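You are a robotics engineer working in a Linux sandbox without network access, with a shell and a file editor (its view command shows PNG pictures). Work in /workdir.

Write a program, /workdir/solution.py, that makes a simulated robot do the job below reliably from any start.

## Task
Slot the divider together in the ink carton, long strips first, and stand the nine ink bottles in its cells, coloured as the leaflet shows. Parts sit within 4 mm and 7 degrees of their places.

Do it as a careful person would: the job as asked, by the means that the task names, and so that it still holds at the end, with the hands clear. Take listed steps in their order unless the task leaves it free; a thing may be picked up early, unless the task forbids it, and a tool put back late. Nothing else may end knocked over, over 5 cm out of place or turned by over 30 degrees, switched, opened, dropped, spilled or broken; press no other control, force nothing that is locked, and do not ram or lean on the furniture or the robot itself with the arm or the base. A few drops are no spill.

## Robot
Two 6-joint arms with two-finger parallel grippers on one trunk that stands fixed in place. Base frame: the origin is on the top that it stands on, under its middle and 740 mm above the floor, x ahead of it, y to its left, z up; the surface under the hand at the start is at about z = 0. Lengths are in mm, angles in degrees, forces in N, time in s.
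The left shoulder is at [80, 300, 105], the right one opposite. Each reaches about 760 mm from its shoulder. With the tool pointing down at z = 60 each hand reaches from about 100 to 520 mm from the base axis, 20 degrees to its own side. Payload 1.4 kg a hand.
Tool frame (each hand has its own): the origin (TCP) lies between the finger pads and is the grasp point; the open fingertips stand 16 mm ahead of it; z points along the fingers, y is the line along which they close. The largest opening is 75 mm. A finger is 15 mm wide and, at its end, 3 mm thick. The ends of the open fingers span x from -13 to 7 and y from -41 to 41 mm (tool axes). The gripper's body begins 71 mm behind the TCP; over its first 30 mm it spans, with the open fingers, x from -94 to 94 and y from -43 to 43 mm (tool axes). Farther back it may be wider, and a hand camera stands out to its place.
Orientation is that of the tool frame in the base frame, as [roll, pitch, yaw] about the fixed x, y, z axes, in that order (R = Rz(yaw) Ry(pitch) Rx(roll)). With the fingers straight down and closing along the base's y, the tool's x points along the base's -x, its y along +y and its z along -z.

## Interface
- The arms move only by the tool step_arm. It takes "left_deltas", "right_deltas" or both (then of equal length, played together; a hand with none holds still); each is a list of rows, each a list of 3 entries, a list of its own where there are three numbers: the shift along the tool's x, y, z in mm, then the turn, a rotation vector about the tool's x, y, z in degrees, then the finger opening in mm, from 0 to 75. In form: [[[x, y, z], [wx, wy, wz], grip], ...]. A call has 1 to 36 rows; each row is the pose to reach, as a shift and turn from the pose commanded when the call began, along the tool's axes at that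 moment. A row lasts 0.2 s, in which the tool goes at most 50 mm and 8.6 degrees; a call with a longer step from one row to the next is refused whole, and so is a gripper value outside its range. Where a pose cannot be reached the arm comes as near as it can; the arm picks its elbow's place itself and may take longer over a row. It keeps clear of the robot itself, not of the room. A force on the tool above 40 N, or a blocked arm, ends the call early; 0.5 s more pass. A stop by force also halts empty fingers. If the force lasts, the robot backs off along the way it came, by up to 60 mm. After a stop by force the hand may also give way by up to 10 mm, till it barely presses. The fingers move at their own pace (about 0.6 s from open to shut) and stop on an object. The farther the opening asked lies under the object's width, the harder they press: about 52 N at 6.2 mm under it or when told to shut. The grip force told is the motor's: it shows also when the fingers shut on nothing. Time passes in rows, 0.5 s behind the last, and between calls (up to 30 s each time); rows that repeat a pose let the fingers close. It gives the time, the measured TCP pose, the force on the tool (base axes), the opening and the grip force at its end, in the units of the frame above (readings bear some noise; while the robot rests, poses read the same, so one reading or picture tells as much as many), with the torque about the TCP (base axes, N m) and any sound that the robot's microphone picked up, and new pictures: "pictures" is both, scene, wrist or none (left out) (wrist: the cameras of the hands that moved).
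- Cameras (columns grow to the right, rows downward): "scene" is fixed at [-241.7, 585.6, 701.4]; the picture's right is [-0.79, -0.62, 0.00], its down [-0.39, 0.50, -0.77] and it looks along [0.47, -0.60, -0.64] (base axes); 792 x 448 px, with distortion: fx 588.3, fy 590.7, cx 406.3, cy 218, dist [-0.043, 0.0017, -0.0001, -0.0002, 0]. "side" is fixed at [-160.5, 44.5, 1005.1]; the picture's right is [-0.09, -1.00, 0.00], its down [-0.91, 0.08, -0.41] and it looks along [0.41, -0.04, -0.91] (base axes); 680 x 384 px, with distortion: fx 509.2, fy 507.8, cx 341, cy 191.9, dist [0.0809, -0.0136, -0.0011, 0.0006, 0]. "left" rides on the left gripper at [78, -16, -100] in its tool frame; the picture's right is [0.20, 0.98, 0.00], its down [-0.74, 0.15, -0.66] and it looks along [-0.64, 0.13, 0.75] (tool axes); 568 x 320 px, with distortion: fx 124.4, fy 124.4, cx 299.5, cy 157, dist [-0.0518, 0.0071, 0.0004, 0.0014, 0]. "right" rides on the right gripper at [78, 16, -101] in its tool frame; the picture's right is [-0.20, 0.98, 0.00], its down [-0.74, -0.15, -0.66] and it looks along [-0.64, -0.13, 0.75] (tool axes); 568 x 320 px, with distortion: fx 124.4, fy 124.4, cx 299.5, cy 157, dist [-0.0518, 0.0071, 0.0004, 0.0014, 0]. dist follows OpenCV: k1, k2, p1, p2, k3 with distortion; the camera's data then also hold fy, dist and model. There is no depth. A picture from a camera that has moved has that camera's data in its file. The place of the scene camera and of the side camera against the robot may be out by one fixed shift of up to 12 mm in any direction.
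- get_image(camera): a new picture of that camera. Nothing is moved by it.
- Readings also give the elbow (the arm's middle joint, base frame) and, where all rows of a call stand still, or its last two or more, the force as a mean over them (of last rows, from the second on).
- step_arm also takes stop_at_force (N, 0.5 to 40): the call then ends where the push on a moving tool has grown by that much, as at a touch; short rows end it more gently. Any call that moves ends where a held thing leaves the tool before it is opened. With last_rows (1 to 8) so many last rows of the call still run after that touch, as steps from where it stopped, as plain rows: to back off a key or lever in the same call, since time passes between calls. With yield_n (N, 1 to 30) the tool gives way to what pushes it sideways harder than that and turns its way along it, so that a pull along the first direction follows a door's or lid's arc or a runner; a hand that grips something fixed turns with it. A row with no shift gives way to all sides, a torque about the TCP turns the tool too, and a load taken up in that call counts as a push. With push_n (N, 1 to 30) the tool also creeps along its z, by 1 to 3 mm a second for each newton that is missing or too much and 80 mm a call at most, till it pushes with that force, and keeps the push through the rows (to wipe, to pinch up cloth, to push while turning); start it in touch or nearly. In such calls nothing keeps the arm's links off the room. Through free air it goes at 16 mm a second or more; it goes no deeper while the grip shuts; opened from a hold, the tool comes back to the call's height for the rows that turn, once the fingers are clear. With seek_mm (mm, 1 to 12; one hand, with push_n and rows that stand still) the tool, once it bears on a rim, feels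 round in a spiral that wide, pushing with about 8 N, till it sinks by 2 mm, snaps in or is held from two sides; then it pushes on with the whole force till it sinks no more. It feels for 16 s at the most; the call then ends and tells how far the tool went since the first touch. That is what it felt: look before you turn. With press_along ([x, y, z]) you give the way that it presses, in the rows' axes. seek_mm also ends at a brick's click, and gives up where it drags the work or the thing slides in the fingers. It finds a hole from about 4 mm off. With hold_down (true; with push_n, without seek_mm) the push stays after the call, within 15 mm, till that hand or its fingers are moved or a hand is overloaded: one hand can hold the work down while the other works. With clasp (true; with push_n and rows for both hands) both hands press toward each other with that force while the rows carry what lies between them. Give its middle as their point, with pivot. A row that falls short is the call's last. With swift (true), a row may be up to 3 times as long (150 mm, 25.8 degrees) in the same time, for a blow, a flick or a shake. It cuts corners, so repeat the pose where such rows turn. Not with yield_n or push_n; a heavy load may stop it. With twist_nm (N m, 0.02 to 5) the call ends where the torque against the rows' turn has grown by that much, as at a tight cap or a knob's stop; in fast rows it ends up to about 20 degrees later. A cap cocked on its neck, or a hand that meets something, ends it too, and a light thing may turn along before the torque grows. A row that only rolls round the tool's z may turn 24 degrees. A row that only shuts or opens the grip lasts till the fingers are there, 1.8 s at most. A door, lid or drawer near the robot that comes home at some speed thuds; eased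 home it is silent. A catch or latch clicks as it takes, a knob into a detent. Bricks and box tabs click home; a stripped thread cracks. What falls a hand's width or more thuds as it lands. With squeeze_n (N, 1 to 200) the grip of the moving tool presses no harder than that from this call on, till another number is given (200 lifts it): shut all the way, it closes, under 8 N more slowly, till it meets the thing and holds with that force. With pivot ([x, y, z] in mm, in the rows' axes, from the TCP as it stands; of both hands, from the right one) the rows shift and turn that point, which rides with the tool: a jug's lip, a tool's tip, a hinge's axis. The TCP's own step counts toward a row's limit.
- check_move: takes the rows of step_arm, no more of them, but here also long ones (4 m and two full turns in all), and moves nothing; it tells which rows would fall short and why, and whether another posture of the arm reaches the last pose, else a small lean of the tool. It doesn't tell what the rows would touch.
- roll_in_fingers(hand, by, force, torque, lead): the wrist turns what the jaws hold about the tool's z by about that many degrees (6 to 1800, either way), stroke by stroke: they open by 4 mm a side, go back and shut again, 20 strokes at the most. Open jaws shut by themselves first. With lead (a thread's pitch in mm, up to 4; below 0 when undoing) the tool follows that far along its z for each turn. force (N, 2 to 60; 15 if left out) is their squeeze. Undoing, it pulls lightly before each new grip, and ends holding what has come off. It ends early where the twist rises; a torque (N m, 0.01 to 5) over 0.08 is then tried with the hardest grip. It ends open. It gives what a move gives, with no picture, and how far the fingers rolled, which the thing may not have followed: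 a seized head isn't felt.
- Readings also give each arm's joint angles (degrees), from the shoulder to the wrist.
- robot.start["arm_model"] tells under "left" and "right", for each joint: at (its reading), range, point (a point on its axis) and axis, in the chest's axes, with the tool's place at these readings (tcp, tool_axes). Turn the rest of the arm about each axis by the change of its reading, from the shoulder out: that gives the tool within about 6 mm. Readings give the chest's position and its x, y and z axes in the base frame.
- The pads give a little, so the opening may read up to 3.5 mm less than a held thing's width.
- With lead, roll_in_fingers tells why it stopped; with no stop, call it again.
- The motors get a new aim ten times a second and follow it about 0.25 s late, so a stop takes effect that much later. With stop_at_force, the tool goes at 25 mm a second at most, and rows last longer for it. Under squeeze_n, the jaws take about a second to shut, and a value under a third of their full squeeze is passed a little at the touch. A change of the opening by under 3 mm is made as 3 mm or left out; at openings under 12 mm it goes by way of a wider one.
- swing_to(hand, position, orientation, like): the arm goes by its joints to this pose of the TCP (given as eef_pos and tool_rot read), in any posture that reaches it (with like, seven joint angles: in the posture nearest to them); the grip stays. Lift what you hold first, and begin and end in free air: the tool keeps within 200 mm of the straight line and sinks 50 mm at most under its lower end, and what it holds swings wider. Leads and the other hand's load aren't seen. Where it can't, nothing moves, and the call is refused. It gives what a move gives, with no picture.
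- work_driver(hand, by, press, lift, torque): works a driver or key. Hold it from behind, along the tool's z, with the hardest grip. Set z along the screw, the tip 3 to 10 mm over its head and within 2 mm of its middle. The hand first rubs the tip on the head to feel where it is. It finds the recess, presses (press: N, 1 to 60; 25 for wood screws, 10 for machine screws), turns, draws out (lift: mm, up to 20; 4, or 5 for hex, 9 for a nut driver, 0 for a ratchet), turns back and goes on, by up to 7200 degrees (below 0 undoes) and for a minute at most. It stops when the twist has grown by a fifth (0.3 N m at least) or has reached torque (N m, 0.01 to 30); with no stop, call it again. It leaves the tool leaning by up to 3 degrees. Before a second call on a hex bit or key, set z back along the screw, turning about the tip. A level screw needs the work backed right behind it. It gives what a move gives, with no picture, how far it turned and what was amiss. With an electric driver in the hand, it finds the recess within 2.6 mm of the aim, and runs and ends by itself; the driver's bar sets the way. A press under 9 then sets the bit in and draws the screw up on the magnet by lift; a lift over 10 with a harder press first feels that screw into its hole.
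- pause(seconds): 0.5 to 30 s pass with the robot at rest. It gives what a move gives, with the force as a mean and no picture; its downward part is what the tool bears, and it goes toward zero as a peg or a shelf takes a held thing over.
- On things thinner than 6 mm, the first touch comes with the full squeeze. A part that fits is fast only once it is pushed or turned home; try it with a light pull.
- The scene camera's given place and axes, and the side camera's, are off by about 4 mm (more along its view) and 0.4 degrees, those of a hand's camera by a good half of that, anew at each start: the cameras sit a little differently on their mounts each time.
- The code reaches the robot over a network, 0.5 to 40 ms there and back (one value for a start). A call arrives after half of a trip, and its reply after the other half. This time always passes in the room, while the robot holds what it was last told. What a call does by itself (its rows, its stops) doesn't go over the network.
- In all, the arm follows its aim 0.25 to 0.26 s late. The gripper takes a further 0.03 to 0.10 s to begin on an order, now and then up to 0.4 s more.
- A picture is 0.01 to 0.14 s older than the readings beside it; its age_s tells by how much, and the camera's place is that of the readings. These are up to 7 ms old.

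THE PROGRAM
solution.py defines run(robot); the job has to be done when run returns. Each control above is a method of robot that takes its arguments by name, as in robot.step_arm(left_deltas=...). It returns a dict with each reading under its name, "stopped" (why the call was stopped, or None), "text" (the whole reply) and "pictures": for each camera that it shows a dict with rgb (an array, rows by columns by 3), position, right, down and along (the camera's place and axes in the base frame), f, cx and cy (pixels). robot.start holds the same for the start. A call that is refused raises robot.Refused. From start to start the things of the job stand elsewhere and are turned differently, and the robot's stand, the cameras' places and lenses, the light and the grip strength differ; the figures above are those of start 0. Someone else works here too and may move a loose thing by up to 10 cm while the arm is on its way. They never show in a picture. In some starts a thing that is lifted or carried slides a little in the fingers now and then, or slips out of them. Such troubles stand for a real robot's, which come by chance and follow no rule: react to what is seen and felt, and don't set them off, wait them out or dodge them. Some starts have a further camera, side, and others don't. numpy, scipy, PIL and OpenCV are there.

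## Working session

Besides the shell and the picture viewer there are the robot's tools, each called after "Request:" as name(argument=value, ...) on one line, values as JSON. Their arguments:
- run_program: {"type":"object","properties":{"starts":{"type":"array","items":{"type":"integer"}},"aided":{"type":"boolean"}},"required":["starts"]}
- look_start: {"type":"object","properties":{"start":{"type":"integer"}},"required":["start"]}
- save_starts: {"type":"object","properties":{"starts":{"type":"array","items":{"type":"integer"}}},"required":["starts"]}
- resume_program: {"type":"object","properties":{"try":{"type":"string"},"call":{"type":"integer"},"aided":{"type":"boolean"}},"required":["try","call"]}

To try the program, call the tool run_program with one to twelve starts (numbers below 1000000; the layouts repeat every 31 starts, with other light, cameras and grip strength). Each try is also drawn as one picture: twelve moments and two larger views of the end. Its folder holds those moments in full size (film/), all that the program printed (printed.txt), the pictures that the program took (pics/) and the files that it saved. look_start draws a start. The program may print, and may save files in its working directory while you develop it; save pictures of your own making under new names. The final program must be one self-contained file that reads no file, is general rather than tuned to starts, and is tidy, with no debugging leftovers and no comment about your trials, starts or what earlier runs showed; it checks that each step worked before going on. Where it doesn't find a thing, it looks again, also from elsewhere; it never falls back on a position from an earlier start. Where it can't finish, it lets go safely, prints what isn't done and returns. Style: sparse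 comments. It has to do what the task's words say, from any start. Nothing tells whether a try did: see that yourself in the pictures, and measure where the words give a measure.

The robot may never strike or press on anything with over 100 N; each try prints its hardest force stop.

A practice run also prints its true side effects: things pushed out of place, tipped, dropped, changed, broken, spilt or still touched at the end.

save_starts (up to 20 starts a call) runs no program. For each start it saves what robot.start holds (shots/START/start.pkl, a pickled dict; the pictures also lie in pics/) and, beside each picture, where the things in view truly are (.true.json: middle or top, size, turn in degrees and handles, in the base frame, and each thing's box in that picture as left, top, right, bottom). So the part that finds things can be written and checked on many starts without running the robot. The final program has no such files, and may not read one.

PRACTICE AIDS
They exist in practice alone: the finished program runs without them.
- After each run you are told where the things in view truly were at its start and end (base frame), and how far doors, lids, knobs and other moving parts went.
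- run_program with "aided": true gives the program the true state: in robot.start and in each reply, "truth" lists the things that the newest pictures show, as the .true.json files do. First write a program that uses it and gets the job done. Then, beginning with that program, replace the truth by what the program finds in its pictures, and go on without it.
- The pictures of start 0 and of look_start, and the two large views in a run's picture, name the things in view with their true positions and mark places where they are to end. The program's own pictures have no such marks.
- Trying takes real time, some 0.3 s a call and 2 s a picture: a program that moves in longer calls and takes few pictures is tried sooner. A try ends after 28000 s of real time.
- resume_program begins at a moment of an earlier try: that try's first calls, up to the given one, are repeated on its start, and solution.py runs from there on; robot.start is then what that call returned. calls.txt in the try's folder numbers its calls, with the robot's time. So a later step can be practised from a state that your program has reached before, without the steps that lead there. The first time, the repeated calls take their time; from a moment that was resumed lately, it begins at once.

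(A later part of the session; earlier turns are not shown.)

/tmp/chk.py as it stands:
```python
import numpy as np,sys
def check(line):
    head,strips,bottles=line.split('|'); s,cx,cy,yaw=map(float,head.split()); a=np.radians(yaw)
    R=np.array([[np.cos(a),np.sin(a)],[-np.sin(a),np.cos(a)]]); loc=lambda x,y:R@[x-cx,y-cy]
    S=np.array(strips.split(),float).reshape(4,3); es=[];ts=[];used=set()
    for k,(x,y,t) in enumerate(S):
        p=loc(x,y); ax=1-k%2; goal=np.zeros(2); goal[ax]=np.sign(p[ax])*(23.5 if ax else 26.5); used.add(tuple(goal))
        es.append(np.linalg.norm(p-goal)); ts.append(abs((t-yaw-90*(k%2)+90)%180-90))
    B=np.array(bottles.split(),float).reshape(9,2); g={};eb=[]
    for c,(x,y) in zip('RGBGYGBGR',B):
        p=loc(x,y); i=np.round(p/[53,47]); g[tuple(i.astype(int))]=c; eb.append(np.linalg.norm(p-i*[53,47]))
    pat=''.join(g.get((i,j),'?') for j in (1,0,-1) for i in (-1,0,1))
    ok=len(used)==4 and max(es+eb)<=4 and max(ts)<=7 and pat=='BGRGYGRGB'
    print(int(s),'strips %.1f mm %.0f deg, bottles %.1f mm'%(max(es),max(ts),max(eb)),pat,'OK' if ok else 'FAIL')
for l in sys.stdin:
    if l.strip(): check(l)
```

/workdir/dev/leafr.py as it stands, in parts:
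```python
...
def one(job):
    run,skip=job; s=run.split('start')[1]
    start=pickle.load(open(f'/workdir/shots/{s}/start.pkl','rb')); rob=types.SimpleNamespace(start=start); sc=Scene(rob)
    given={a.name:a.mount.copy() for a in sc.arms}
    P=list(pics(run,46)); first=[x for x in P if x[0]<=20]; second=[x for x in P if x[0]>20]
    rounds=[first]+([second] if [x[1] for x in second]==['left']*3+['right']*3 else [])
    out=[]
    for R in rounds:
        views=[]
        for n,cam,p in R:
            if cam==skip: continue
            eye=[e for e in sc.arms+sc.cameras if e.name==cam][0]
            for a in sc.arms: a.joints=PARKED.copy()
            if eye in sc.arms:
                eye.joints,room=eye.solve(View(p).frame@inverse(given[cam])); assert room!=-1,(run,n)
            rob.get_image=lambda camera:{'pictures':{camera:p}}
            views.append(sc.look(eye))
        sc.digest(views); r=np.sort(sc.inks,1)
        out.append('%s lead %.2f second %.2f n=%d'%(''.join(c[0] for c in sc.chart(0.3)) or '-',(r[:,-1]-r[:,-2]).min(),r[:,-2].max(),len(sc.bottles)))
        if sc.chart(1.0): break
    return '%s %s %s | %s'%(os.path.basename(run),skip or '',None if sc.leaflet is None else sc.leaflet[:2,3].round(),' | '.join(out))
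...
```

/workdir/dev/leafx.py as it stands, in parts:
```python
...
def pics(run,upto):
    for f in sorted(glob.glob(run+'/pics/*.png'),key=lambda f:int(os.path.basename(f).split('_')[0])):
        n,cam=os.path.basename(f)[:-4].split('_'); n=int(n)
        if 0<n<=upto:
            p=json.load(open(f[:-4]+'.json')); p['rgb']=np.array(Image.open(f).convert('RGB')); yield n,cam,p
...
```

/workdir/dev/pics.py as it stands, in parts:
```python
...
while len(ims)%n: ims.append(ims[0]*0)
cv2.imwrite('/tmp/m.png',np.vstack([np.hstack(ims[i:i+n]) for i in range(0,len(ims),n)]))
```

Request:
run_program(starts=[869,872,875,878,881,884,886,889,892,895])

```text
start 869: the program ran to its end; ended at 823 s after 559 calls; force stops 0; side effects: none; picture: runs/054_start869/film.png
truly, at the start (base frame, mm): ink carton middle [290.0, -3.0, 25.0], turned 27.0 degrees; long divider strip middle [197.0, 271.0, 33.0], turned -119.0 degrees; short divider strip middle [274.0, 228.0, 33.0], turned -119.0 degrees; long divider strip middle [236.0, 250.0, 33.0], turned -119.0 degrees; short divider strip middle [312.0, 206.0, 33.0], turned -119.0 degrees; red ink bottle middle [85.0, -171.0, 40.0], turned -158.0 degrees; green ink bottle middle [168.0, -167.0, 40.0], turned 152.0 degrees; blue ink bottle middle [264.0, -213.0, 40.0], turned 127.0 degrees; green ink bottle middle [390.0, -146.0, 40.0], turned -114.0 degrees; yellow ink bottle middle [439.0, -315.0, 40.0], turned 65.0 degrees; green ink bottle middle [91.0, 23.0, 40.0], turned 9.0 degrees; blue ink bottle middle [158.0, -391.0, 40.0], turned -130.0 degrees; green ink bottle middle [305.0, -289.0, 40.0], turned 11.0 degrees; red ink bottle middle [-45.0, -131.0, 40.0], turned -11.0 degrees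; red plug middle [303.0, 352.0, 7.0], turned -90.0 degrees; strip stand middle [255.0, 239.0, 11.0], turned -119.0 degrees
truly, at the end (base frame, mm): ink carton middle [287.0, 6.0, 25.0], turned 26.0 degrees; long divider strip middle [298.0, -15.0, 25.0], turned 26.0 degrees; short divider strip middle [264.0, -6.0, 25.0], turned 115.0 degrees; long divider strip middle [277.0, 27.0, 25.0], turned -152.0 degrees; short divider strip middle [311.0, 18.0, 25.0], turned 116.0 degrees; red ink bottle middle [261.0, -61.0, 43.0], turned -175.0 degrees; green ink bottle middle [335.0, 29.0, 43.0], turned 179.0 degrees; blue ink bottle middle [220.0, 25.0, 43.0], turned 169.0 degrees; green ink bottle middle [267.0, 47.0, 43.0], turned -87.0 degrees; yellow ink bottle middle [287.0, 7.0, 43.0], turned 94.0 degrees; green ink bottle middle [239.0, -18.0, 43.0], turned -38.0 degrees; blue ink bottle middle [355.0, -13.0, 43.0], turned -13.0 degrees; green ink bottle middle [306.0, -38.0, 43.0], turned 55.0 degrees; red ink bottle middle [313.0, 71.0, 43.0], turned -43.0 degrees; red lead middle [191.0, 395.0, 3.0]; red plug middle [303.0, 352.0, 7.0], turned -90.0 degrees
Done: the divider is built and the nine bottles stand in their cells.

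start 872: the program ran to its end; ended at 897 s after 617 calls; force stops 0; side effects: none; picture: runs/054_start872/film.png
truly, at the start (base frame, mm): ink carton middle [357.0, -236.0, 25.0], turned -86.0 degrees; long divider strip middle [222.0, -18.0, 33.0], turned -106.0 degrees; short divider strip middle [307.0, -42.0, 33.0], turned -106.0 degrees; long divider strip middle [264.0, -30.0, 33.0], turned -106.0 degrees; short divider strip middle [349.0, -54.0, 33.0], turned -106.0 degrees; red ink bottle middle [156.0, -258.0, 40.0], turned -165.0 degrees; green ink bottle middle [147.0, -487.0, 40.0], turned 117.0 degrees; blue ink bottle middle [217.0, -319.0, 40.0], turned -86.0 degrees; green ink bottle middle [445.0, -375.0, 40.0], turned 73.0 degrees; yellow ink bottle middle [370.0, -426.0, 40.0], turned 178.0 degrees; green ink bottle middle [228.0, -478.0, 40.0], turned -57.0 degrees; blue ink bottle middle [483.0, -561.0, 40.0], turned 155.0 degrees; green ink bottle middle [478.0, -179.0, 40.0], turned 173.0 degrees; red ink bottle middle [364.0, -506.0, 40.0], turned 72.0 degrees; blue plug middle [404.0, 252.0, 7.0], turned -90.0 degrees; blue plug middle [404.0, 338.0, 7.0], turned -90.0 degrees
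truly, at the end (base frame, mm): ink carton middle [338.0, -236.0, 25.0], turned -82.0 degrees; long divider strip middle [360.0, -233.0, 25.0], turned -82.0 degrees; short divider strip middle [340.0, -262.0, 25.0], turned -173.0 degrees; long divider strip middle [313.0, -239.0, 25.0], turned -82.0 degrees; short divider strip middle [333.0, -210.0, 25.0], turned -173.0 degrees; red ink bottle middle [284.0, -190.0, 43.0], turned -84.0 degrees; green ink bottle middle [385.0, -230.0, 43.0], turned -162.0 degrees; blue ink bottle middle [297.0, -295.0, 43.0], turned -48.0 degrees; green ink bottle middle [342.0, -289.0, 43.0], turned 96.0 degrees; yellow ink bottle middle [336.0, -237.0, 43.0], turned -143.0 degrees; green ink bottle middle [327.0, -184.0, 43.0], turned 39.0 degrees; blue ink bottle middle [378.0, -177.0, 43.0], turned 174.0 degrees; green ink bottle middle [290.0, -243.0, 43.0], turned 180.0 degrees; red ink bottle middle [390.0, -283.0, 43.0], turned 111.0 degrees; blue lead middle [291.0, 295.0, 3.0]; blue plug middle [404.0, 338.0, 7.0], turned -90.0 degrees
Done: the divider is built and the nine bottles stand in their cells.

start 875: the program ran to its end; ended at 1223 s after 681 calls; force stops 0; side effects: none; picture: runs/054_start875/film.png
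truly, at the start (base frame, mm): ink carton middle [229.0, -291.0, 25.0], turned 22.0 degrees; long divider strip middle [204.0, -93.0, 33.0], turned -66.0 degrees; short divider strip middle [285.0, -57.0, 33.0], turned -66.0 degrees; long divider strip middle [244.0, -75.0, 33.0], turned -66.0 degrees; short divider strip middle [325.0, -39.0, 33.0], turned -66.0 degrees; red ink bottle middle [353.0, -457.0, 40.0], turned 37.0 degrees; green ink bottle middle [287.0, -460.0, 40.0], turned -177.0 degrees; blue ink bottle middle [255.0, -536.0, 40.0], turned -68.0 degrees; green ink bottle middle [462.0, -408.0, 40.0], turned 71.0 degrees; yellow ink bottle middle [502.0, -577.0, 40.0], turned 42.0 degrees; green ink bottle middle [73.0, -450.0, 40.0], turned -157.0 degrees; blue ink bottle middle [431.0, -240.0, 40.0], turned 135.0 degrees; green ink bottle middle [373.0, -323.0, 40.0], turned -112.0 degrees; red ink bottle middle [286.0, -679.0, 40.0], turned -130.0 degrees; blue plug middle [354.0, 288.0, 7.0], turned -90.0 degrees; blue plug middle [354.0, 202.0, 7.0], turned -90.0 degrees
truly, at the end (base frame, mm): ink carton middle [240.0, -273.0, 25.0], turned 19.0 degrees; long divider strip middle [248.0, -294.0, 25.0], turned -161.0 degrees; short divider strip middle [215.0, -281.0, 25.0], turned 108.0 degrees; long divider strip middle [233.0, -250.0, 25.0], turned -160.0 degrees; short divider strip middle [265.0, -264.0, 25.0], turned 109.0 degrees; red ink bottle middle [273.0, -212.0, 43.0], turned 86.0 degrees; green ink bottle middle [191.0, -290.0, 43.0], turned -127.0 degrees; blue ink bottle middle [304.0, -301.0, 43.0], turned 17.0 degrees; green ink bottle middle [256.0, -317.0, 43.0], turned 60.0 degrees; yellow ink bottle middle [241.0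, -273.0, 43.0], turned 32.0 degrees; green ink bottle middle [291.0, -256.0, 43.0], turned -136.0 degrees; blue ink bottle middle [175.0, -246.0, 43.0], turned 125.0 degrees; green ink bottle middle [225.0, -229.0, 43.0], turned -91.0 degrees; red ink bottle middle [204.0, -335.0, 43.0], turned -107.0 degrees; blue lead middle [241.0, 245.0, 3.0]; blue plug middle [354.0, 288.0, 7.0], turned -90.0 degrees
Done: the divider is built and the nine bottles stand in their cells.

start 878: the program ran to its end; ended at 722 s after 504 calls; force stops 0; side effects: none; picture: runs/054_start878/film.png
truly, at the start (base frame, mm): ink carton middle [316.0, -272.0, 25.0], turned -89.0 degrees; long divider strip middle [313.0, -28.0, 33.0], turned -99.0 degrees; short divider strip middle [400.0, -42.0, 33.0], turned -99.0 degrees; long divider strip middle [357.0, -35.0, 33.0], turned -99.0 degrees; short divider strip middle [443.0, -49.0, 33.0], turned -99.0 degrees; red ink bottle middle [484.0, -421.0, 40.0], turned -85.0 degrees; green ink bottle middle [102.0, -503.0, 40.0], turned 11.0 degrees; blue ink bottle middle [189.0, -304.0, 40.0], turned -111.0 degrees; green ink bottle middle [482.0, -284.0, 40.0], turned 114.0 degrees; yellow ink bottle middle [346.0, -567.0, 40.0], turned -37.0 degrees; green ink bottle middle [232.0, -119.0, 40.0], turned -179.0 degrees; blue ink bottle middle [191.0, -504.0, 40.0], turned -145.0 degrees; green ink bottle middle [427.0, -543.0, 40.0], turned 148.0 degrees; red ink bottle middle [315.0, -489.0, 40.0], turned -8.0 degrees; blue plug middle [404.0, 252.0, 7.0], turned -90.0 degrees; blue plug middle [404.0, 338.0, 7.0], turned -90.0 degrees
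truly, at the end (base frame, mm): ink carton middle [301.0, -276.0, 25.0], turned -83.0 degrees; long divider strip middle [323.0, -273.0, 25.0], turned -82.0 degrees; short divider strip middle [304.0, -302.0, 25.0], turned -173.0 degrees; long divider strip middle [277.0, -279.0, 25.0], turned -82.0 degrees; short divider strip middle [297.0, -249.0, 25.0], turned -173.0 degrees; red ink bottle middle [352.0, -323.0, 43.0], turned -62.0 degrees; green ink bottle middle [345.0, -269.0, 43.0], turned 111.0 degrees; blue ink bottle middle [261.0, -333.0, 43.0], turned -87.0 degrees; green ink bottle middle [255.0, -282.0, 43.0], turned 108.0 degrees; yellow ink bottle middle [299.0, -276.0, 43.0], turned 3.0 degrees; green ink bottle middle [307.0, -329.0, 43.0], turned 131.0 degrees; blue ink bottle middle [339.0, -217.0, 43.0], turned -103.0 degrees; green ink bottle middle [291.0, -224.0, 43.0], turned -174.0 degrees; red ink bottle middle [248.0, -229.0, 43.0], turned 77.0 degrees; blue lead middle [291.0, 295.0, 3.0]; blue plug middle [404.0, 338.0, 7.0], turned -90.0 degrees
Done: the divider is built and the nine bottles stand in their cells.

start 881: the program ran to its end; ended at 873 s after 603 calls; force stops 0; side effects: none; picture: runs/054_start881/film.png
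truly, at the start (base frame, mm): ink carton middle [408.0, -355.0, 25.0], turned 83.0 degrees; long divider strip middle [240.0, 3.0, 33.0], turned -106.0 degrees; short divider strip middle [325.0, -22.0, 33.0], turned -106.0 degrees; long divider strip middle [283.0, -10.0, 33.0], turned -106.0 degrees; short divider strip middle [367.0, -34.0, 33.0], turned -106.0 degrees; red ink bottle middle [622.0, -580.0, 40.0], turned 1.0 degrees; green ink bottle middle [209.0, -332.0, 40.0], turned -64.0 degrees; blue ink bottle middle [128.0, -428.0, 40.0], turned -137.0 degrees; green ink bottle middle [510.0, -137.0, 40.0], turned 142.0 degrees; yellow ink bottle middle [508.0, -616.0, 40.0], turned 92.0 degrees; green ink bottle middle [211.0, -230.0, 40.0], turned -179.0 degrees; blue ink bottle middle [219.0, -148.0, 40.0], turned -46.0 degrees; green ink bottle middle [409.0, -186.0, 40.0], turned 64.0 degrees; red ink bottle middle [209.0, -476.0, 40.0], turned 145.0 degrees; blue plug middle [404.0, 252.0, 7.0], turned -90.0 degrees; blue plug middle [404.0, 338.0, 7.0], turned -90.0 degrees
truly, at the end (base frame, mm): ink carton middle [396.0, -352.0, 25.0], turned 84.0 degrees; long divider strip middle [419.0, -355.0, 25.0], turned 85.0 degrees; short divider strip middle [392.0, -378.0, 25.0], turned 174.0 degrees; long divider strip middle [372.0, -350.0, 25.0], turned -96.0 degrees; short divider strip middle [398.0, -326.0, 25.0], turned 174.0 degrees; red ink bottle middle [436.0, -410.0, 43.0], turned 54.0 degrees; green ink bottle middle [388.0, -406.0, 43.0], turned -40.0 degrees; blue ink bottle middle [447.0, -304.0, 43.0], turned -156.0 degrees; green ink bottle middle [442.0, -358.0, 43.0], turned 105.0 degrees; yellow ink bottle middle [396.0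, -353.0, 43.0], turned 117.0 degrees; green ink bottle middle [400.0, -300.0, 43.0], turned -168.0 degrees; blue ink bottle middle [345.0, -400.0, 43.0], turned -97.0 degrees; green ink bottle middle [350.0, -348.0, 43.0], turned 44.0 degrees; red ink bottle middle [355.0, -295.0, 43.0], turned -175.0 degrees; blue lead middle [291.0, 295.0, 3.0]; blue plug middle [404.0, 338.0, 7.0], turned -90.0 degrees
Done: the divider is built and the nine bottles stand in their cells.

start 884: the program ran to its end; ended at 714 s after 510 calls; force stops 0; side effects: none; picture: runs/054_start884/film.png
truly, at the start (base frame, mm): ink carton middle [365.0, -235.0, 25.0], turned -101.0 degrees; long divider strip middle [315.0, -52.0, 33.0], turned -69.0 degrees; short divider strip middle [397.0, -20.0, 33.0], turned -69.0 degrees; long divider strip middle [356.0, -36.0, 33.0], turned -69.0 degrees; short divider strip middle [438.0, -4.0, 33.0], turned -69.0 degrees; red ink bottle middle [497.0, -212.0, 40.0], turned -104.0 degrees; green ink bottle middle [199.0, -251.0, 40.0], turned -179.0 degrees; blue ink bottle middle [160.0, -349.0, 40.0], turned 134.0 degrees; green ink bottle middle [362.0, -464.0, 40.0], turned -154.0 degrees; yellow ink bottle middle [392.0, -538.0, 40.0], turned -93.0 degrees; green ink bottle middle [361.0, -616.0, 40.0], turned 108.0 degrees; blue ink bottle middle [226.0, -186.0, 40.0], turned 107.0 degrees; green ink bottle middle [429.0, -379.0, 40.0], turned 87.0 degrees; red ink bottle middle [168.0, -468.0, 40.0], turned 138.0 degrees; blue plug middle [404.0, 252.0, 7.0], turned -90.0 degrees; blue plug middle [404.0, 338.0, 7.0], turned -90.0 degrees
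truly, at the end (base frame, mm): ink carton middle [357.0, -232.0, 25.0], turned -100.0 degrees; long divider strip middle [379.0, -237.0, 25.0], turned -99.0 degrees; short divider strip middle [352.0, -258.0, 25.0], turned 170.0 degrees; long divider strip middle [333.0, -229.0, 25.0], turned 81.0 degrees; short divider strip middle [360.0, -206.0, 25.0], turned 170.0 degrees; red ink bottle middle [319.0, -172.0, 43.0], turned -80.0 degrees; green ink bottle middle [311.0, -223.0, 43.0], turned -143.0 degrees; blue ink bottle middle [414.0, -188.0, 43.0], turned -158.0 degrees; green ink bottle middle [365.0, -181.0, 43.0], turned -118.0 degrees; yellow ink bottle middle [357.0, -233.0, 43.0], turned -55.0 degrees; green ink bottle middle [402.0, -239.0, 43.0], turned 158.0 degrees; blue ink bottle middle [301.0, -277.0, 43.0], turned 86.0 degrees; green ink bottle middle [346.0, -285.0, 43.0], turned 107.0 degrees; red ink bottle middle [393.0, -292.0, 43.0], turned -141.0 degrees; blue lead middle [291.0, 295.0, 3.0]; blue plug middle [404.0, 338.0, 7.0], turned -90.0 degrees
Done: the divider is built and the nine bottles stand in their cells.

start 886: the program ran to its end; ended at 772 s after 524 calls; force stops 0; side effects: none; picture: runs/054_start886/film.png
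truly, at the start (base frame, mm): ink carton middle [214.0, -162.0, 25.0], turned -103.0 degrees; long divider strip middle [219.0, 64.0, 33.0], turned -84.0 degrees; short divider strip middle [307.0, 72.0, 33.0], turned -84.0 degrees; long divider strip middle [263.0, 68.0, 33.0], turned -84.0 degrees; short divider strip middle [351.0, 77.0, 33.0], turned -84.0 degrees; red ink bottle middle [359.0, -453.0, 40.0], turned -16.0 degrees; green ink bottle middle [165.0, -27.0, 40.0], turned 83.0 degrees; blue ink bottle middle [47.0, -101.0, 40.0], turned -61.0 degrees; green ink bottle middle [380.0, -89.0, 40.0], turned -82.0 degrees; yellow ink bottle middle [495.0, -394.0, 40.0], turned -89.0 degrees; green ink bottle middle [157.0, -318.0, 40.0], turned 1.0 degrees; blue ink bottle middle [82.0, 65.0, 40.0], turned -95.0 degrees; green ink bottle middle [287.0, -306.0, 40.0], turned 19.0 degrees; red ink bottle middle [186.0, -459.0, 40.0], turned 120.0 degrees; red plug middle [303.0, 288.0, 7.0], turned -90.0 degrees; blue plug middle [304.0, 352.0, 7.0], turned -90.0 degrees
truly, at the end (base frame, mm): ink carton middle [209.0, -160.0, 25.0], turned -99.0 degrees; long divider strip middle [232.0, -164.0, 25.0], turned -98.0 degrees; short divider strip middle [205.0, -186.0, 25.0], turned 171.0 degrees; long divider strip middle [186.0, -157.0, 25.0], turned -97.0 degrees; short divider strip middle [213.0, -135.0, 25.0], turned 171.0 degrees; red ink bottle middle [247.0, -220.0, 43.0], turned 36.0 degrees; green ink bottle middle [164.0, -154.0, 43.0], turned 109.0 degrees; blue ink bottle middle [154.0, -208.0, 43.0], turned 20.0 degrees; green ink bottle middle [217.0, -107.0, 43.0], turned -79.0 degrees; yellow ink bottle middle [210.0, -160.0,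 43.0], turned -39.0 degrees; green ink bottle middle [255.0, -168.0, 43.0], turned 83.0 degrees; blue ink bottle middle [264.0, -114.0, 43.0], turned 153.0 degrees; green ink bottle middle [201.0, -213.0, 43.0], turned 24.0 degrees; red ink bottle middle [171.0, -101.0, 43.0], turned -113.0 degrees; blue lead middle [191.0, 395.0, 3.0]; blue plug middle [304.0, 352.0, 7.0], turned -90.0 degrees
Done: the divider is built and the nine bottles stand in their cells.

start 889: the program ran to its end; ended at 1186 s after 741 calls; force stops 0; side effects: none; picture: runs/054_start889/film.png
truly, at the start (base frame, mm): ink carton middle [398.0, -243.0, 25.0], turned -90.0 degrees; long divider strip middle [270.0, 15.0, 33.0], turned -127.0 degrees; short divider strip middle [340.0, -38.0, 33.0], turned -127.0 degrees; long divider strip middle [305.0, -11.0, 33.0], turned -127.0 degrees; short divider strip middle [375.0, -65.0, 33.0], turned -127.0 degrees; red ink bottle middle [384.0, -454.0, 40.0], turned 36.0 degrees; green ink bottle middle [290.0, -401.0, 40.0], turned -94.0 degrees; blue ink bottle middle [166.0, -597.0, 40.0], turned -18.0 degrees; green ink bottle middle [431.0, -376.0, 40.0], turned 78.0 degrees; yellow ink bottle middle [446.0, -537.0, 40.0], turned -154.0 degrees; green ink bottle middle [216.0, -208.0, 40.0], turned -25.0 degrees; blue ink bottle middle [222.0, -365.0, 40.0], turned 177.0 degrees; green ink bottle middle [508.0, -461.0, 40.0], turned -9.0 degrees; red ink bottle middle [422.0, -610.0, 40.0], turned 178.0 degrees; blue plug middle [404.0, 338.0, 7.0], turned -90.0 degrees; blue plug middle [404.0, 252.0, 7.0], turned -90.0 degrees
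truly, at the end (base frame, mm): ink carton middle [393.0, -246.0, 25.0], turned -93.0 degrees; long divider strip middle [369.0, -246.0, 25.0], turned -90.0 degrees; short divider strip middle [393.0, -220.0, 25.0], turned 177.0 degrees; long divider strip middle [416.0, -247.0, 25.0], turned -93.0 degrees; short divider strip middle [392.0, -273.0, 25.0], turned 177.0 degrees; red ink bottle middle [436.0, -301.0, 43.0], turned 109.0 degrees; green ink bottle middle [392.0, -299.0, 43.0], turned -67.0 degrees; blue ink bottle middle [344.0, -296.0, 43.0], turned 53.0 degrees; green ink bottle middle [441.0, -248.0, 43.0], turned 106.0 degrees; yellow ink bottle middle [394.0, -247.0, 43.0], turned -109.0 degrees; green ink bottle middle [397.0, -192.0, 43.0], turned -12.0 degrees; blue ink bottle middle [442.0, -195.0, 43.0], turned -124.0 degrees; green ink bottle middle [347.0, -243.0, 43.0], turned 29.0 degrees; red ink bottle middle [347.0, -191.0, 43.0], turned 96.0 degrees; blue lead middle [291.0, 295.0, 3.0]; blue plug middle [404.0, 338.0, 7.0], turned -90.0 degrees
Done: the divider is built and the nine bottles stand in their cells.

start 892: the program ran to its end; ended at 780 s after 525 calls; force stops 0; side effects: none; picture: runs/054_start892/film.png
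truly, at the start (base frame, mm): ink carton middle [295.0, -219.0, 25.0], turned -86.0 degrees; long divider strip middle [252.0, 6.0, 33.0], turned -114.0 degrees; short divider strip middle [333.0, -30.0, 33.0], turned -114.0 degrees; long divider strip middle [293.0, -12.0, 33.0], turned -114.0 degrees; short divider strip middle [373.0, -48.0, 33.0], turned -114.0 degrees; red ink bottle middle [480.0, -336.0, 40.0], turned -179.0 degrees; green ink bottle middle [280.0, -487.0, 40.0], turned -126.0 degrees; blue ink bottle middle [488.0, -564.0, 40.0], turned -150.0 degrees; green ink bottle middle [490.0, -150.0, 40.0], turned 46.0 degrees; yellow ink bottle middle [491.0, -481.0, 40.0], turned -70.0 degrees; green ink bottle middle [354.0, -404.0, 40.0], turned 89.0 degrees; blue ink bottle middle [363.0, -598.0, 40.0], turned 25.0 degrees; green ink bottle middle [461.0, -262.0, 40.0], turned 33.0 degrees; red ink bottle middle [204.0, -385.0, 40.0], turned -56.0 degrees; blue plug middle [404.0, 252.0, 7.0], turned -90.0 degrees; blue plug middle [404.0, 338.0, 7.0], turned -90.0 degrees
truly, at the end (base frame, mm): ink carton middle [300.0, -225.0, 25.0], turned -87.0 degrees; long divider strip middle [277.0, -227.0, 25.0], turned -88.0 degrees; short divider strip middle [299.0, -199.0, 25.0], turned -178.0 degrees; long divider strip middle [324.0, -224.0, 25.0], turned -87.0 degrees; short divider strip middle [301.0, -252.0, 25.0], turned -177.0 degrees; red ink bottle middle [251.0, -175.0, 43.0], turned -145.0 degrees; green ink bottle middle [302.0, -278.0, 43.0], turned -77.0 degrees; blue ink bottle middle [257.0, -280.0, 43.0], turned -148.0 degrees; green ink bottle middle [299.0, -173.0, 43.0], turned 47.0 degrees; yellow ink bottle middle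 [300.0, -227.0, 43.0], turned -50.0 degrees; green ink bottle middle [346.0, -223.0, 43.0], turned 138.0 degrees; blue ink bottle middle [343.0, -170.0, 43.0], turned 103.0 degrees; green ink bottle middle [254.0, -228.0, 43.0], turned 53.0 degrees; red ink bottle middle [348.0, -275.0, 43.0], turned -8.0 degrees; blue lead middle [291.0, 295.0, 3.0]; blue plug middle [404.0, 338.0, 7.0], turned -90.0 degrees
Done: the divider is built and the nine bottles stand in their cells.

start 895: the program ran to its end; ended at 848 s after 637 calls; force stops 0; side effects: none; picture: runs/054_start895/film.png
truly, at the start (base frame, mm): ink carton middle [284.0, -248.0, 25.0], turned 90.0 degrees; long divider strip middle [245.0, -15.0, 33.0], turned -83.0 degrees; short divider strip middle [332.0, -4.0, 33.0], turned -83.0 degrees; long divider strip middle [289.0, -9.0, 33.0], turned -83.0 degrees; short divider strip middle [376.0, 2.0, 33.0], turned -83.0 degrees; red ink bottle middle [410.0, -159.0, 40.0], turned 145.0 degrees; green ink bottle middle [172.0, -132.0, 40.0], turned 82.0 degrees; blue ink bottle middle [332.0, -656.0, 40.0], turned -74.0 degrees; green ink bottle middle [456.0, -334.0, 40.0], turned 27.0 degrees; yellow ink bottle middle [386.0, -512.0, 40.0], turned 84.0 degrees; green ink bottle middle [211.0, -425.0, 40.0], turned 27.0 degrees; blue ink bottle middle [529.0, -560.0, 40.0], turned 39.0 degrees; green ink bottle middle [378.0, -412.0, 40.0], turned 100.0 degrees; red ink bottle middle [213.0, -505.0, 40.0], turned -39.0 degrees; blue plug middle [404.0, 252.0, 7.0], turned -90.0 degrees; blue plug middle [404.0, 338.0, 7.0], turned -90.0 degrees
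truly, at the end (base frame, mm): ink carton middle [286.0, -251.0, 25.0], turned 87.0 degrees; long divider strip middle [263.0, -250.0, 25.0], turned -92.0 degrees; short divider strip middle [287.0, -224.0, 25.0], turned 177.0 degrees; long divider strip middle [310.0, -252.0, 25.0], turned -91.0 degrees; short divider strip middle [285.0, -277.0, 25.0], turned 177.0 degrees; red ink bottle middle [331.0, -307.0, 43.0], turned 127.0 degrees; green ink bottle middle [333.0, -255.0, 43.0], turned 80.0 degrees; blue ink bottle middle [236.0, -302.0, 43.0], turned -47.0 degrees; green ink bottle middle [284.0, -303.0, 43.0], turned 25.0 degrees; yellow ink bottle middle [285.0, -252.0, 43.0], turned 128.0 degrees; green ink bottle middle [241.0, -248.0, 43.0], turned 86.0 degrees; blue ink bottle middle [337.0, -201.0, 43.0], turned 96.0 degrees; green ink bottle middle [289.0, -198.0, 43.0], turned 129.0 degrees; red ink bottle middle [242.0, -195.0, 43.0], turned 24.0 degrees; blue lead middle [291.0, 295.0, 3.0]; blue plug middle [404.0, 338.0, 7.0], turned -90.0 degrees
Done: the divider is built and the nine bottles stand in their cells.
```

```bash
python /tmp/chk.py <<'E'
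869 287 6 26|298 -15 26 264 -6 115 277 27 -152 311 18 116|261 -61 335 29 220 25 267 47 287 7 239 -18 355 -13 306 -38 313 71
872 338 -236 -82|360 -233 -82 340 -262 -173 313 -239 -82 333 -210 -173|284 -190 385 -230 297 -295 342 -289 336 -237 327 -184 378 -177 290 -243 390 -283
875 240 -273 19|248 -294 -161 215 -281 108 233 -250 -160 265 -264 109|273 -212 191 -290 304 -301 256 -317 241 -273 291 -256 175 -246 225 -229 204 -335
878 301 -276 -83|323 -273 -82 304 -302 -173 277 -279 -82 297 -249 -173|352 -323 345 -269 261 -333 255 -282 299 -276 307 -329 339 -217 291 -224 248 -229
881 396 -352 84|419 -355 85 392 -378 174 372 -350 -96 398 -326 174|436 -410 388 -406 447 -304 442 -358 396 -353 400 -300 345 -400 350 -348 355 -295
884 357 -232 -100|379 -237 -99 352 -258 170 333 -229 81 360 -206 170|319 -172 311 -223 414 -188 365 -181 357 -233 402 -239 301 -277 346 -285 393 -292
886 209 -160 -99|232 -164 -98 205 -186 171 186 -157 -97 213 -135 171|247 -220 164 -154 154 -208 217 -107 210 -160 255 -168 264 -114 201 -213 171 -101
889 393 -246 -93|369 -246 -90 393 -220 177 416 -247 -93 392 -273 177|436 -301 392 -299 344 -296 441 -248 394 -247 397 -192 442 -195 347 -243 347 -191
892 300 -225 -87|277 -227 -88 299 -199 -178 324 -224 -87 301 -252 -177|251 -175 302 -278 257 -280 299 -173 300 -227 346 -223 343 -170 254 -228 348 -275
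895 286 -251 87|263 -250 -92 287 -224 177 310 -252 -91 285 -277 177|331 -307 333 -255 236 -302 284 -303 285 -252 241 -248 337 -201 289 -198 242 -195
E
cd /workdir/runs; for d in 054_*; do echo $d "| pauses:" $(grep pause $d/calls.txt | cut -d' ' -f1-2 | tr '\n' ';') "| scene pics:" $(ls $d/pics | grep scene.png | sort -n | tr '\n' ' '); done; cmp 054_start869/solution.py ../solution.py && echo "solution.py is the file that was tried"
```

```text
869 strips 0.9 mm 2 deg, bottles 2.4 mm BGRGYGRGB OK
872 strips 1.7 mm 1 deg, bottles 3.7 mm BGRGYGRGB OK
875 strips 1.3 mm 1 deg, bottles 1.9 mm BGRGYGRGB OK
878 strips 1.3 mm 1 deg, bottles 3.6 mm BGRGYGRGB OK
881 strips 1.3 mm 1 deg, bottles 2.8 mm BGRGYGRGB OK
884 strips 1.6 mm 1 deg, bottles 2.0 mm BGRGYGRGB OK
886 strips 1.2 mm 2 deg, bottles 3.0 mm BGRGYGRGB OK
889 strips 1.5 mm 3 deg, bottles 1.9 mm BGRGYGRGB OK
892 strips 0.9 mm 1 deg, bottles 2.0 mm BGRGYGRGB OK
895 strips 0.7 mm 2 deg, bottles 2.0 mm BGRGYGRGB OK
054_start869 | pauses: | scene pics: 000_scene.png 006_scene.png
054_start872 | pauses: 374 533.5;404 592.1; | scene pics: 000_scene.png 006_scene.png
054_start875 | pauses: 359 551.9;447 812.8; | scene pics: 000_scene.png 006_scene.png 404_scene.png 463_scene.png 497_scene.png
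054_start878 | pauses: | scene pics: 000_scene.png 006_scene.png
054_start881 | pauses: | scene pics: 000_scene.png 006_scene.png
054_start884 | pauses: | scene pics: 000_scene.png 006_scene.png
054_start886 | pauses: | scene pics: 000_scene.png 006_scene.png
054_start889 | pauses: 465 631.5;511 781.0; | scene pics: 000_scene.png 006_scene.png 514_scene.png 563_scene.png
054_start892 | pauses: 197 320.6; | scene pics: 000_scene.png 006_scene.png
054_start895 | pauses: | scene pics: 000_scene.png 006_scene.png
solution.py is the file that was tried
```

View /workdir/runs/054_start889/film.png

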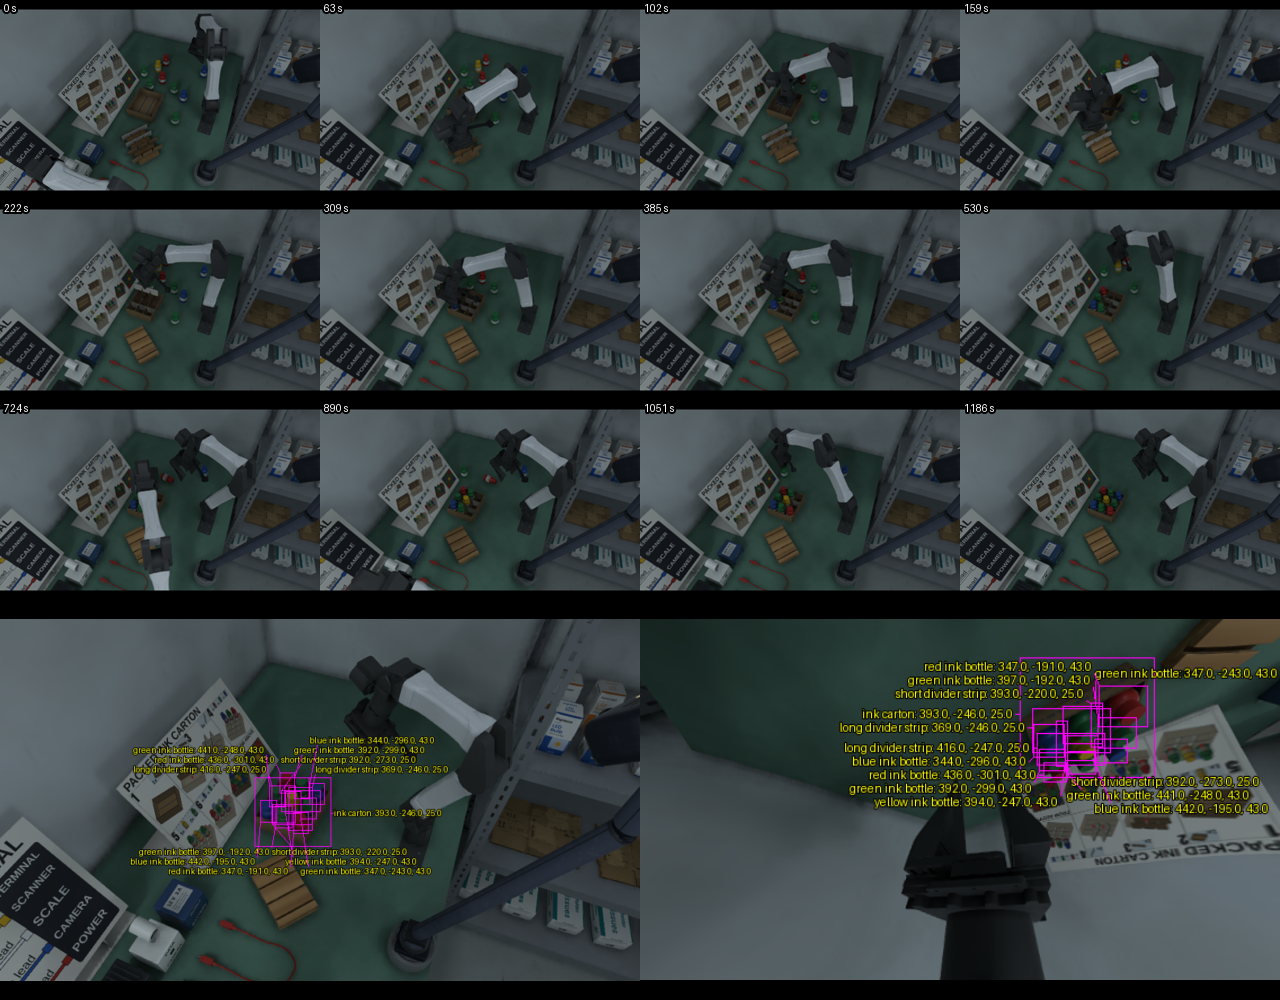

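```bash
cd /workdir/dev; cat > /tmp/ev.py <<'E'
import glob,os,cv2,numpy as np
rows=[]
for s in (872,875,889,892):
    run='/workdir/runs/054_start%d'%s
    calls=[l.split() for l in open(run+'/calls.txt') if l[0].isdigit()]
    files=sorted([f for f in glob.glob(run+'/pics/*.png') if not os.path.basename(f).startswith('000')],key=lambda f:int(os.path.basename(f).split('_')[0]))
    gets=[int(c[0]) for c in calls if c[-1]=='get_image']
    assert len(gets)==len(files),(len(gets),len(files))
    for c in calls:
        if c[-1]=='pause':
            k=sum(g<int(c[0]) for g in gets); ims=[]
            for f in files[k-2:k+3]:
                im=cv2.imread(f).astype(np.float32)
                if 'scene' in f or 'side' in f: h,w=im.shape[:2]; im=im[int(h*.1):int(h*.75),int(w*.25):int(w*.85)]
                else: im=im[0:230,110:490]
                im=cv2.resize(np.clip(im*200/np.percentile(im,97),0,255).astype(np.uint8),(360,218),interpolation=cv2.INTER_AREA)
                cv2.putText(im,'%d %s'%(s,os.path.basename(f)[:-4]),(4,16),0,0.55,(0,255,255),2); ims.append(im)
            rows.append(np.hstack(ims))
cv2.imwrite('/tmp/m.png',np.vstack(rows))
E
python /tmp/ev.py
```

```text
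(no output)
```

View /tmp/m.png

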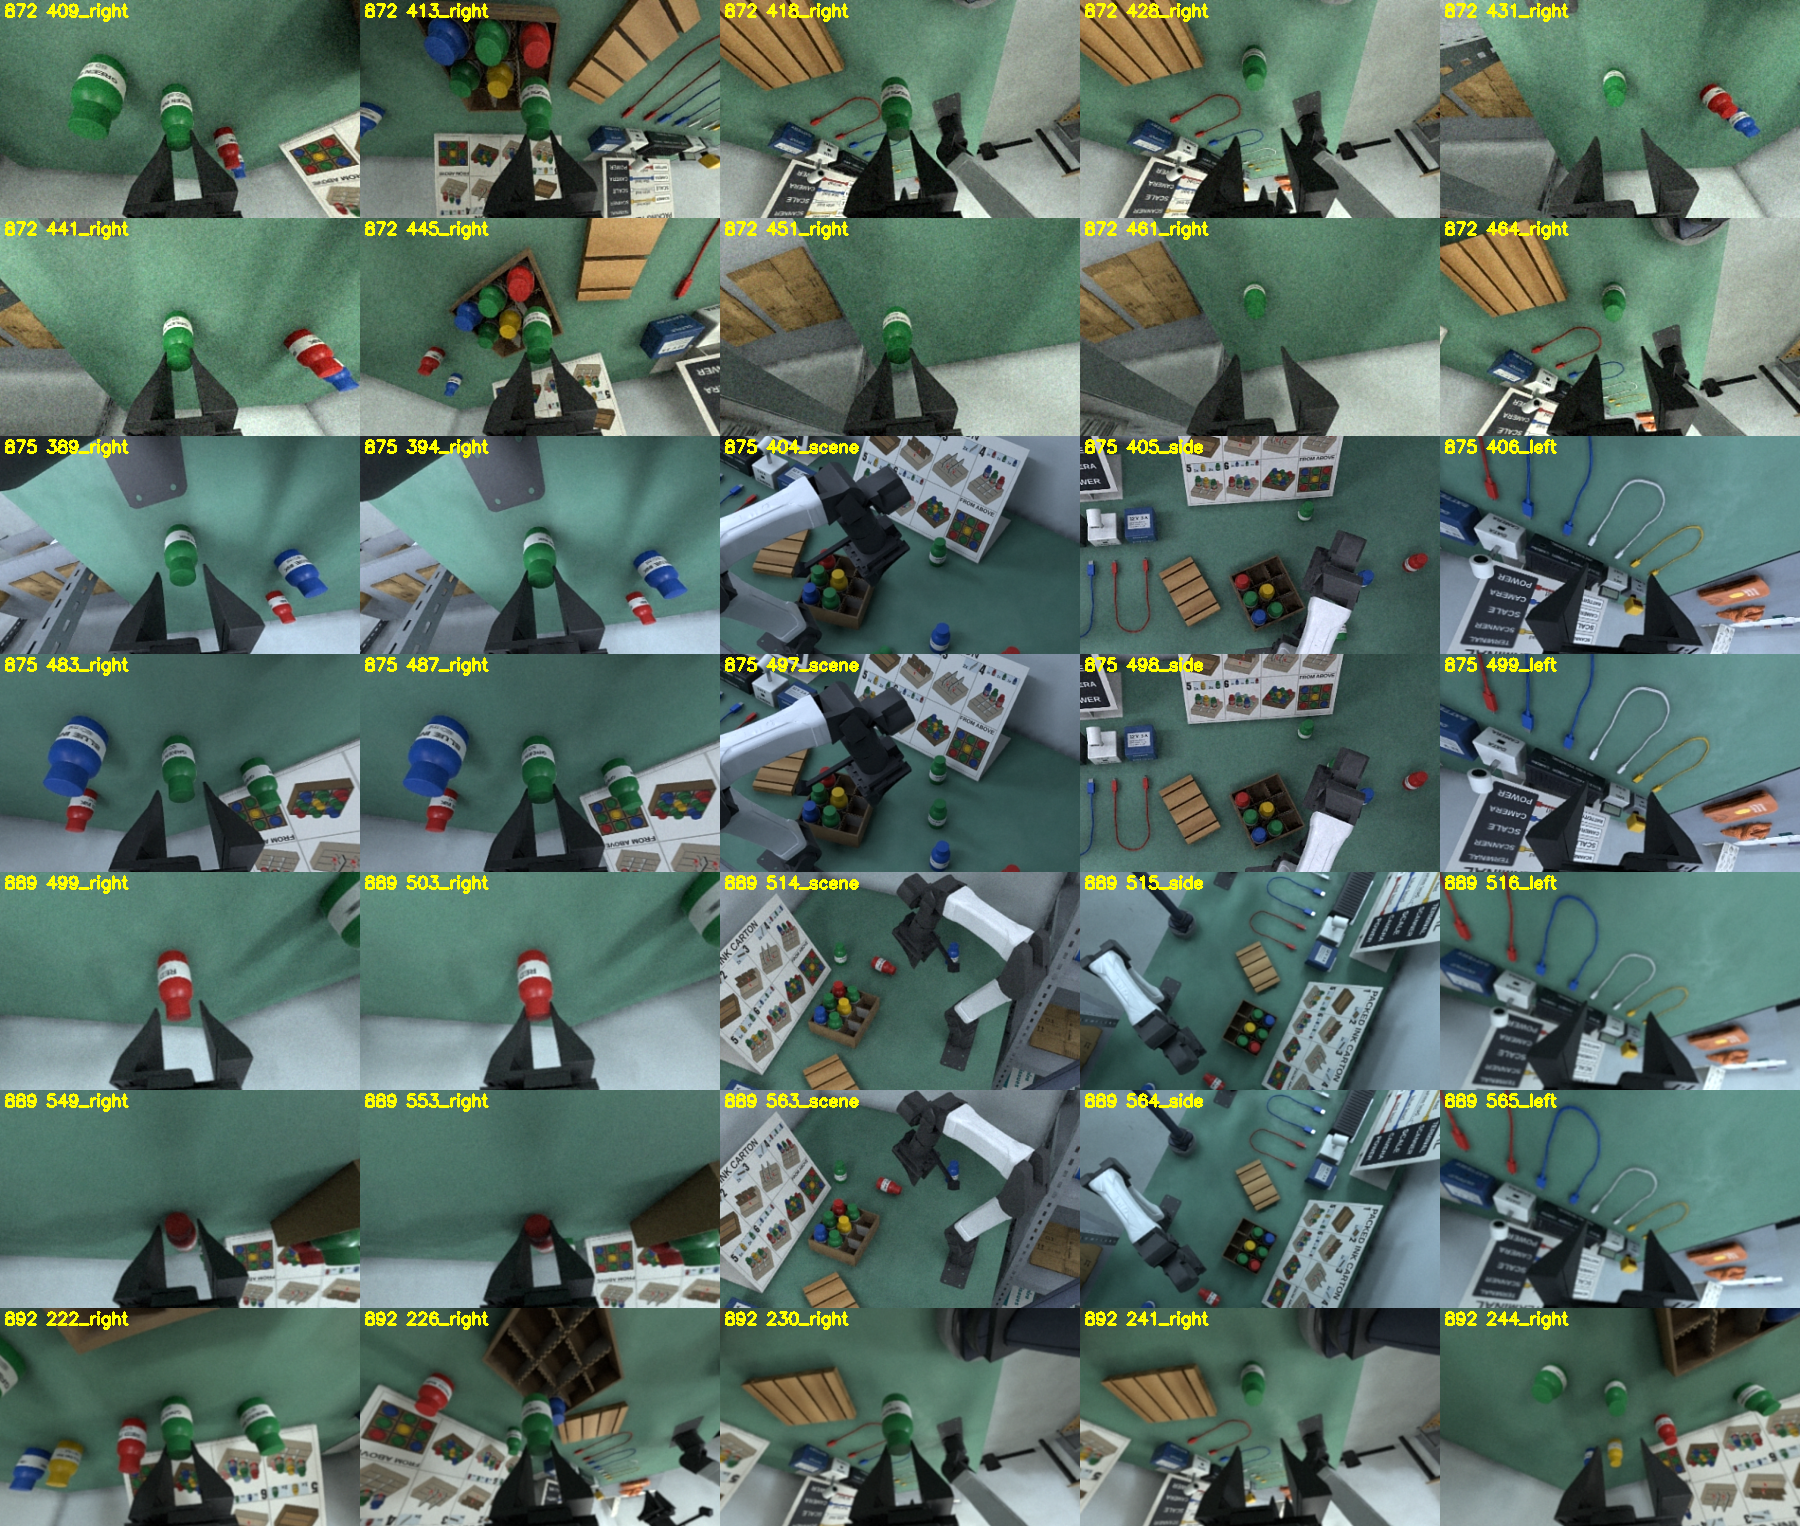

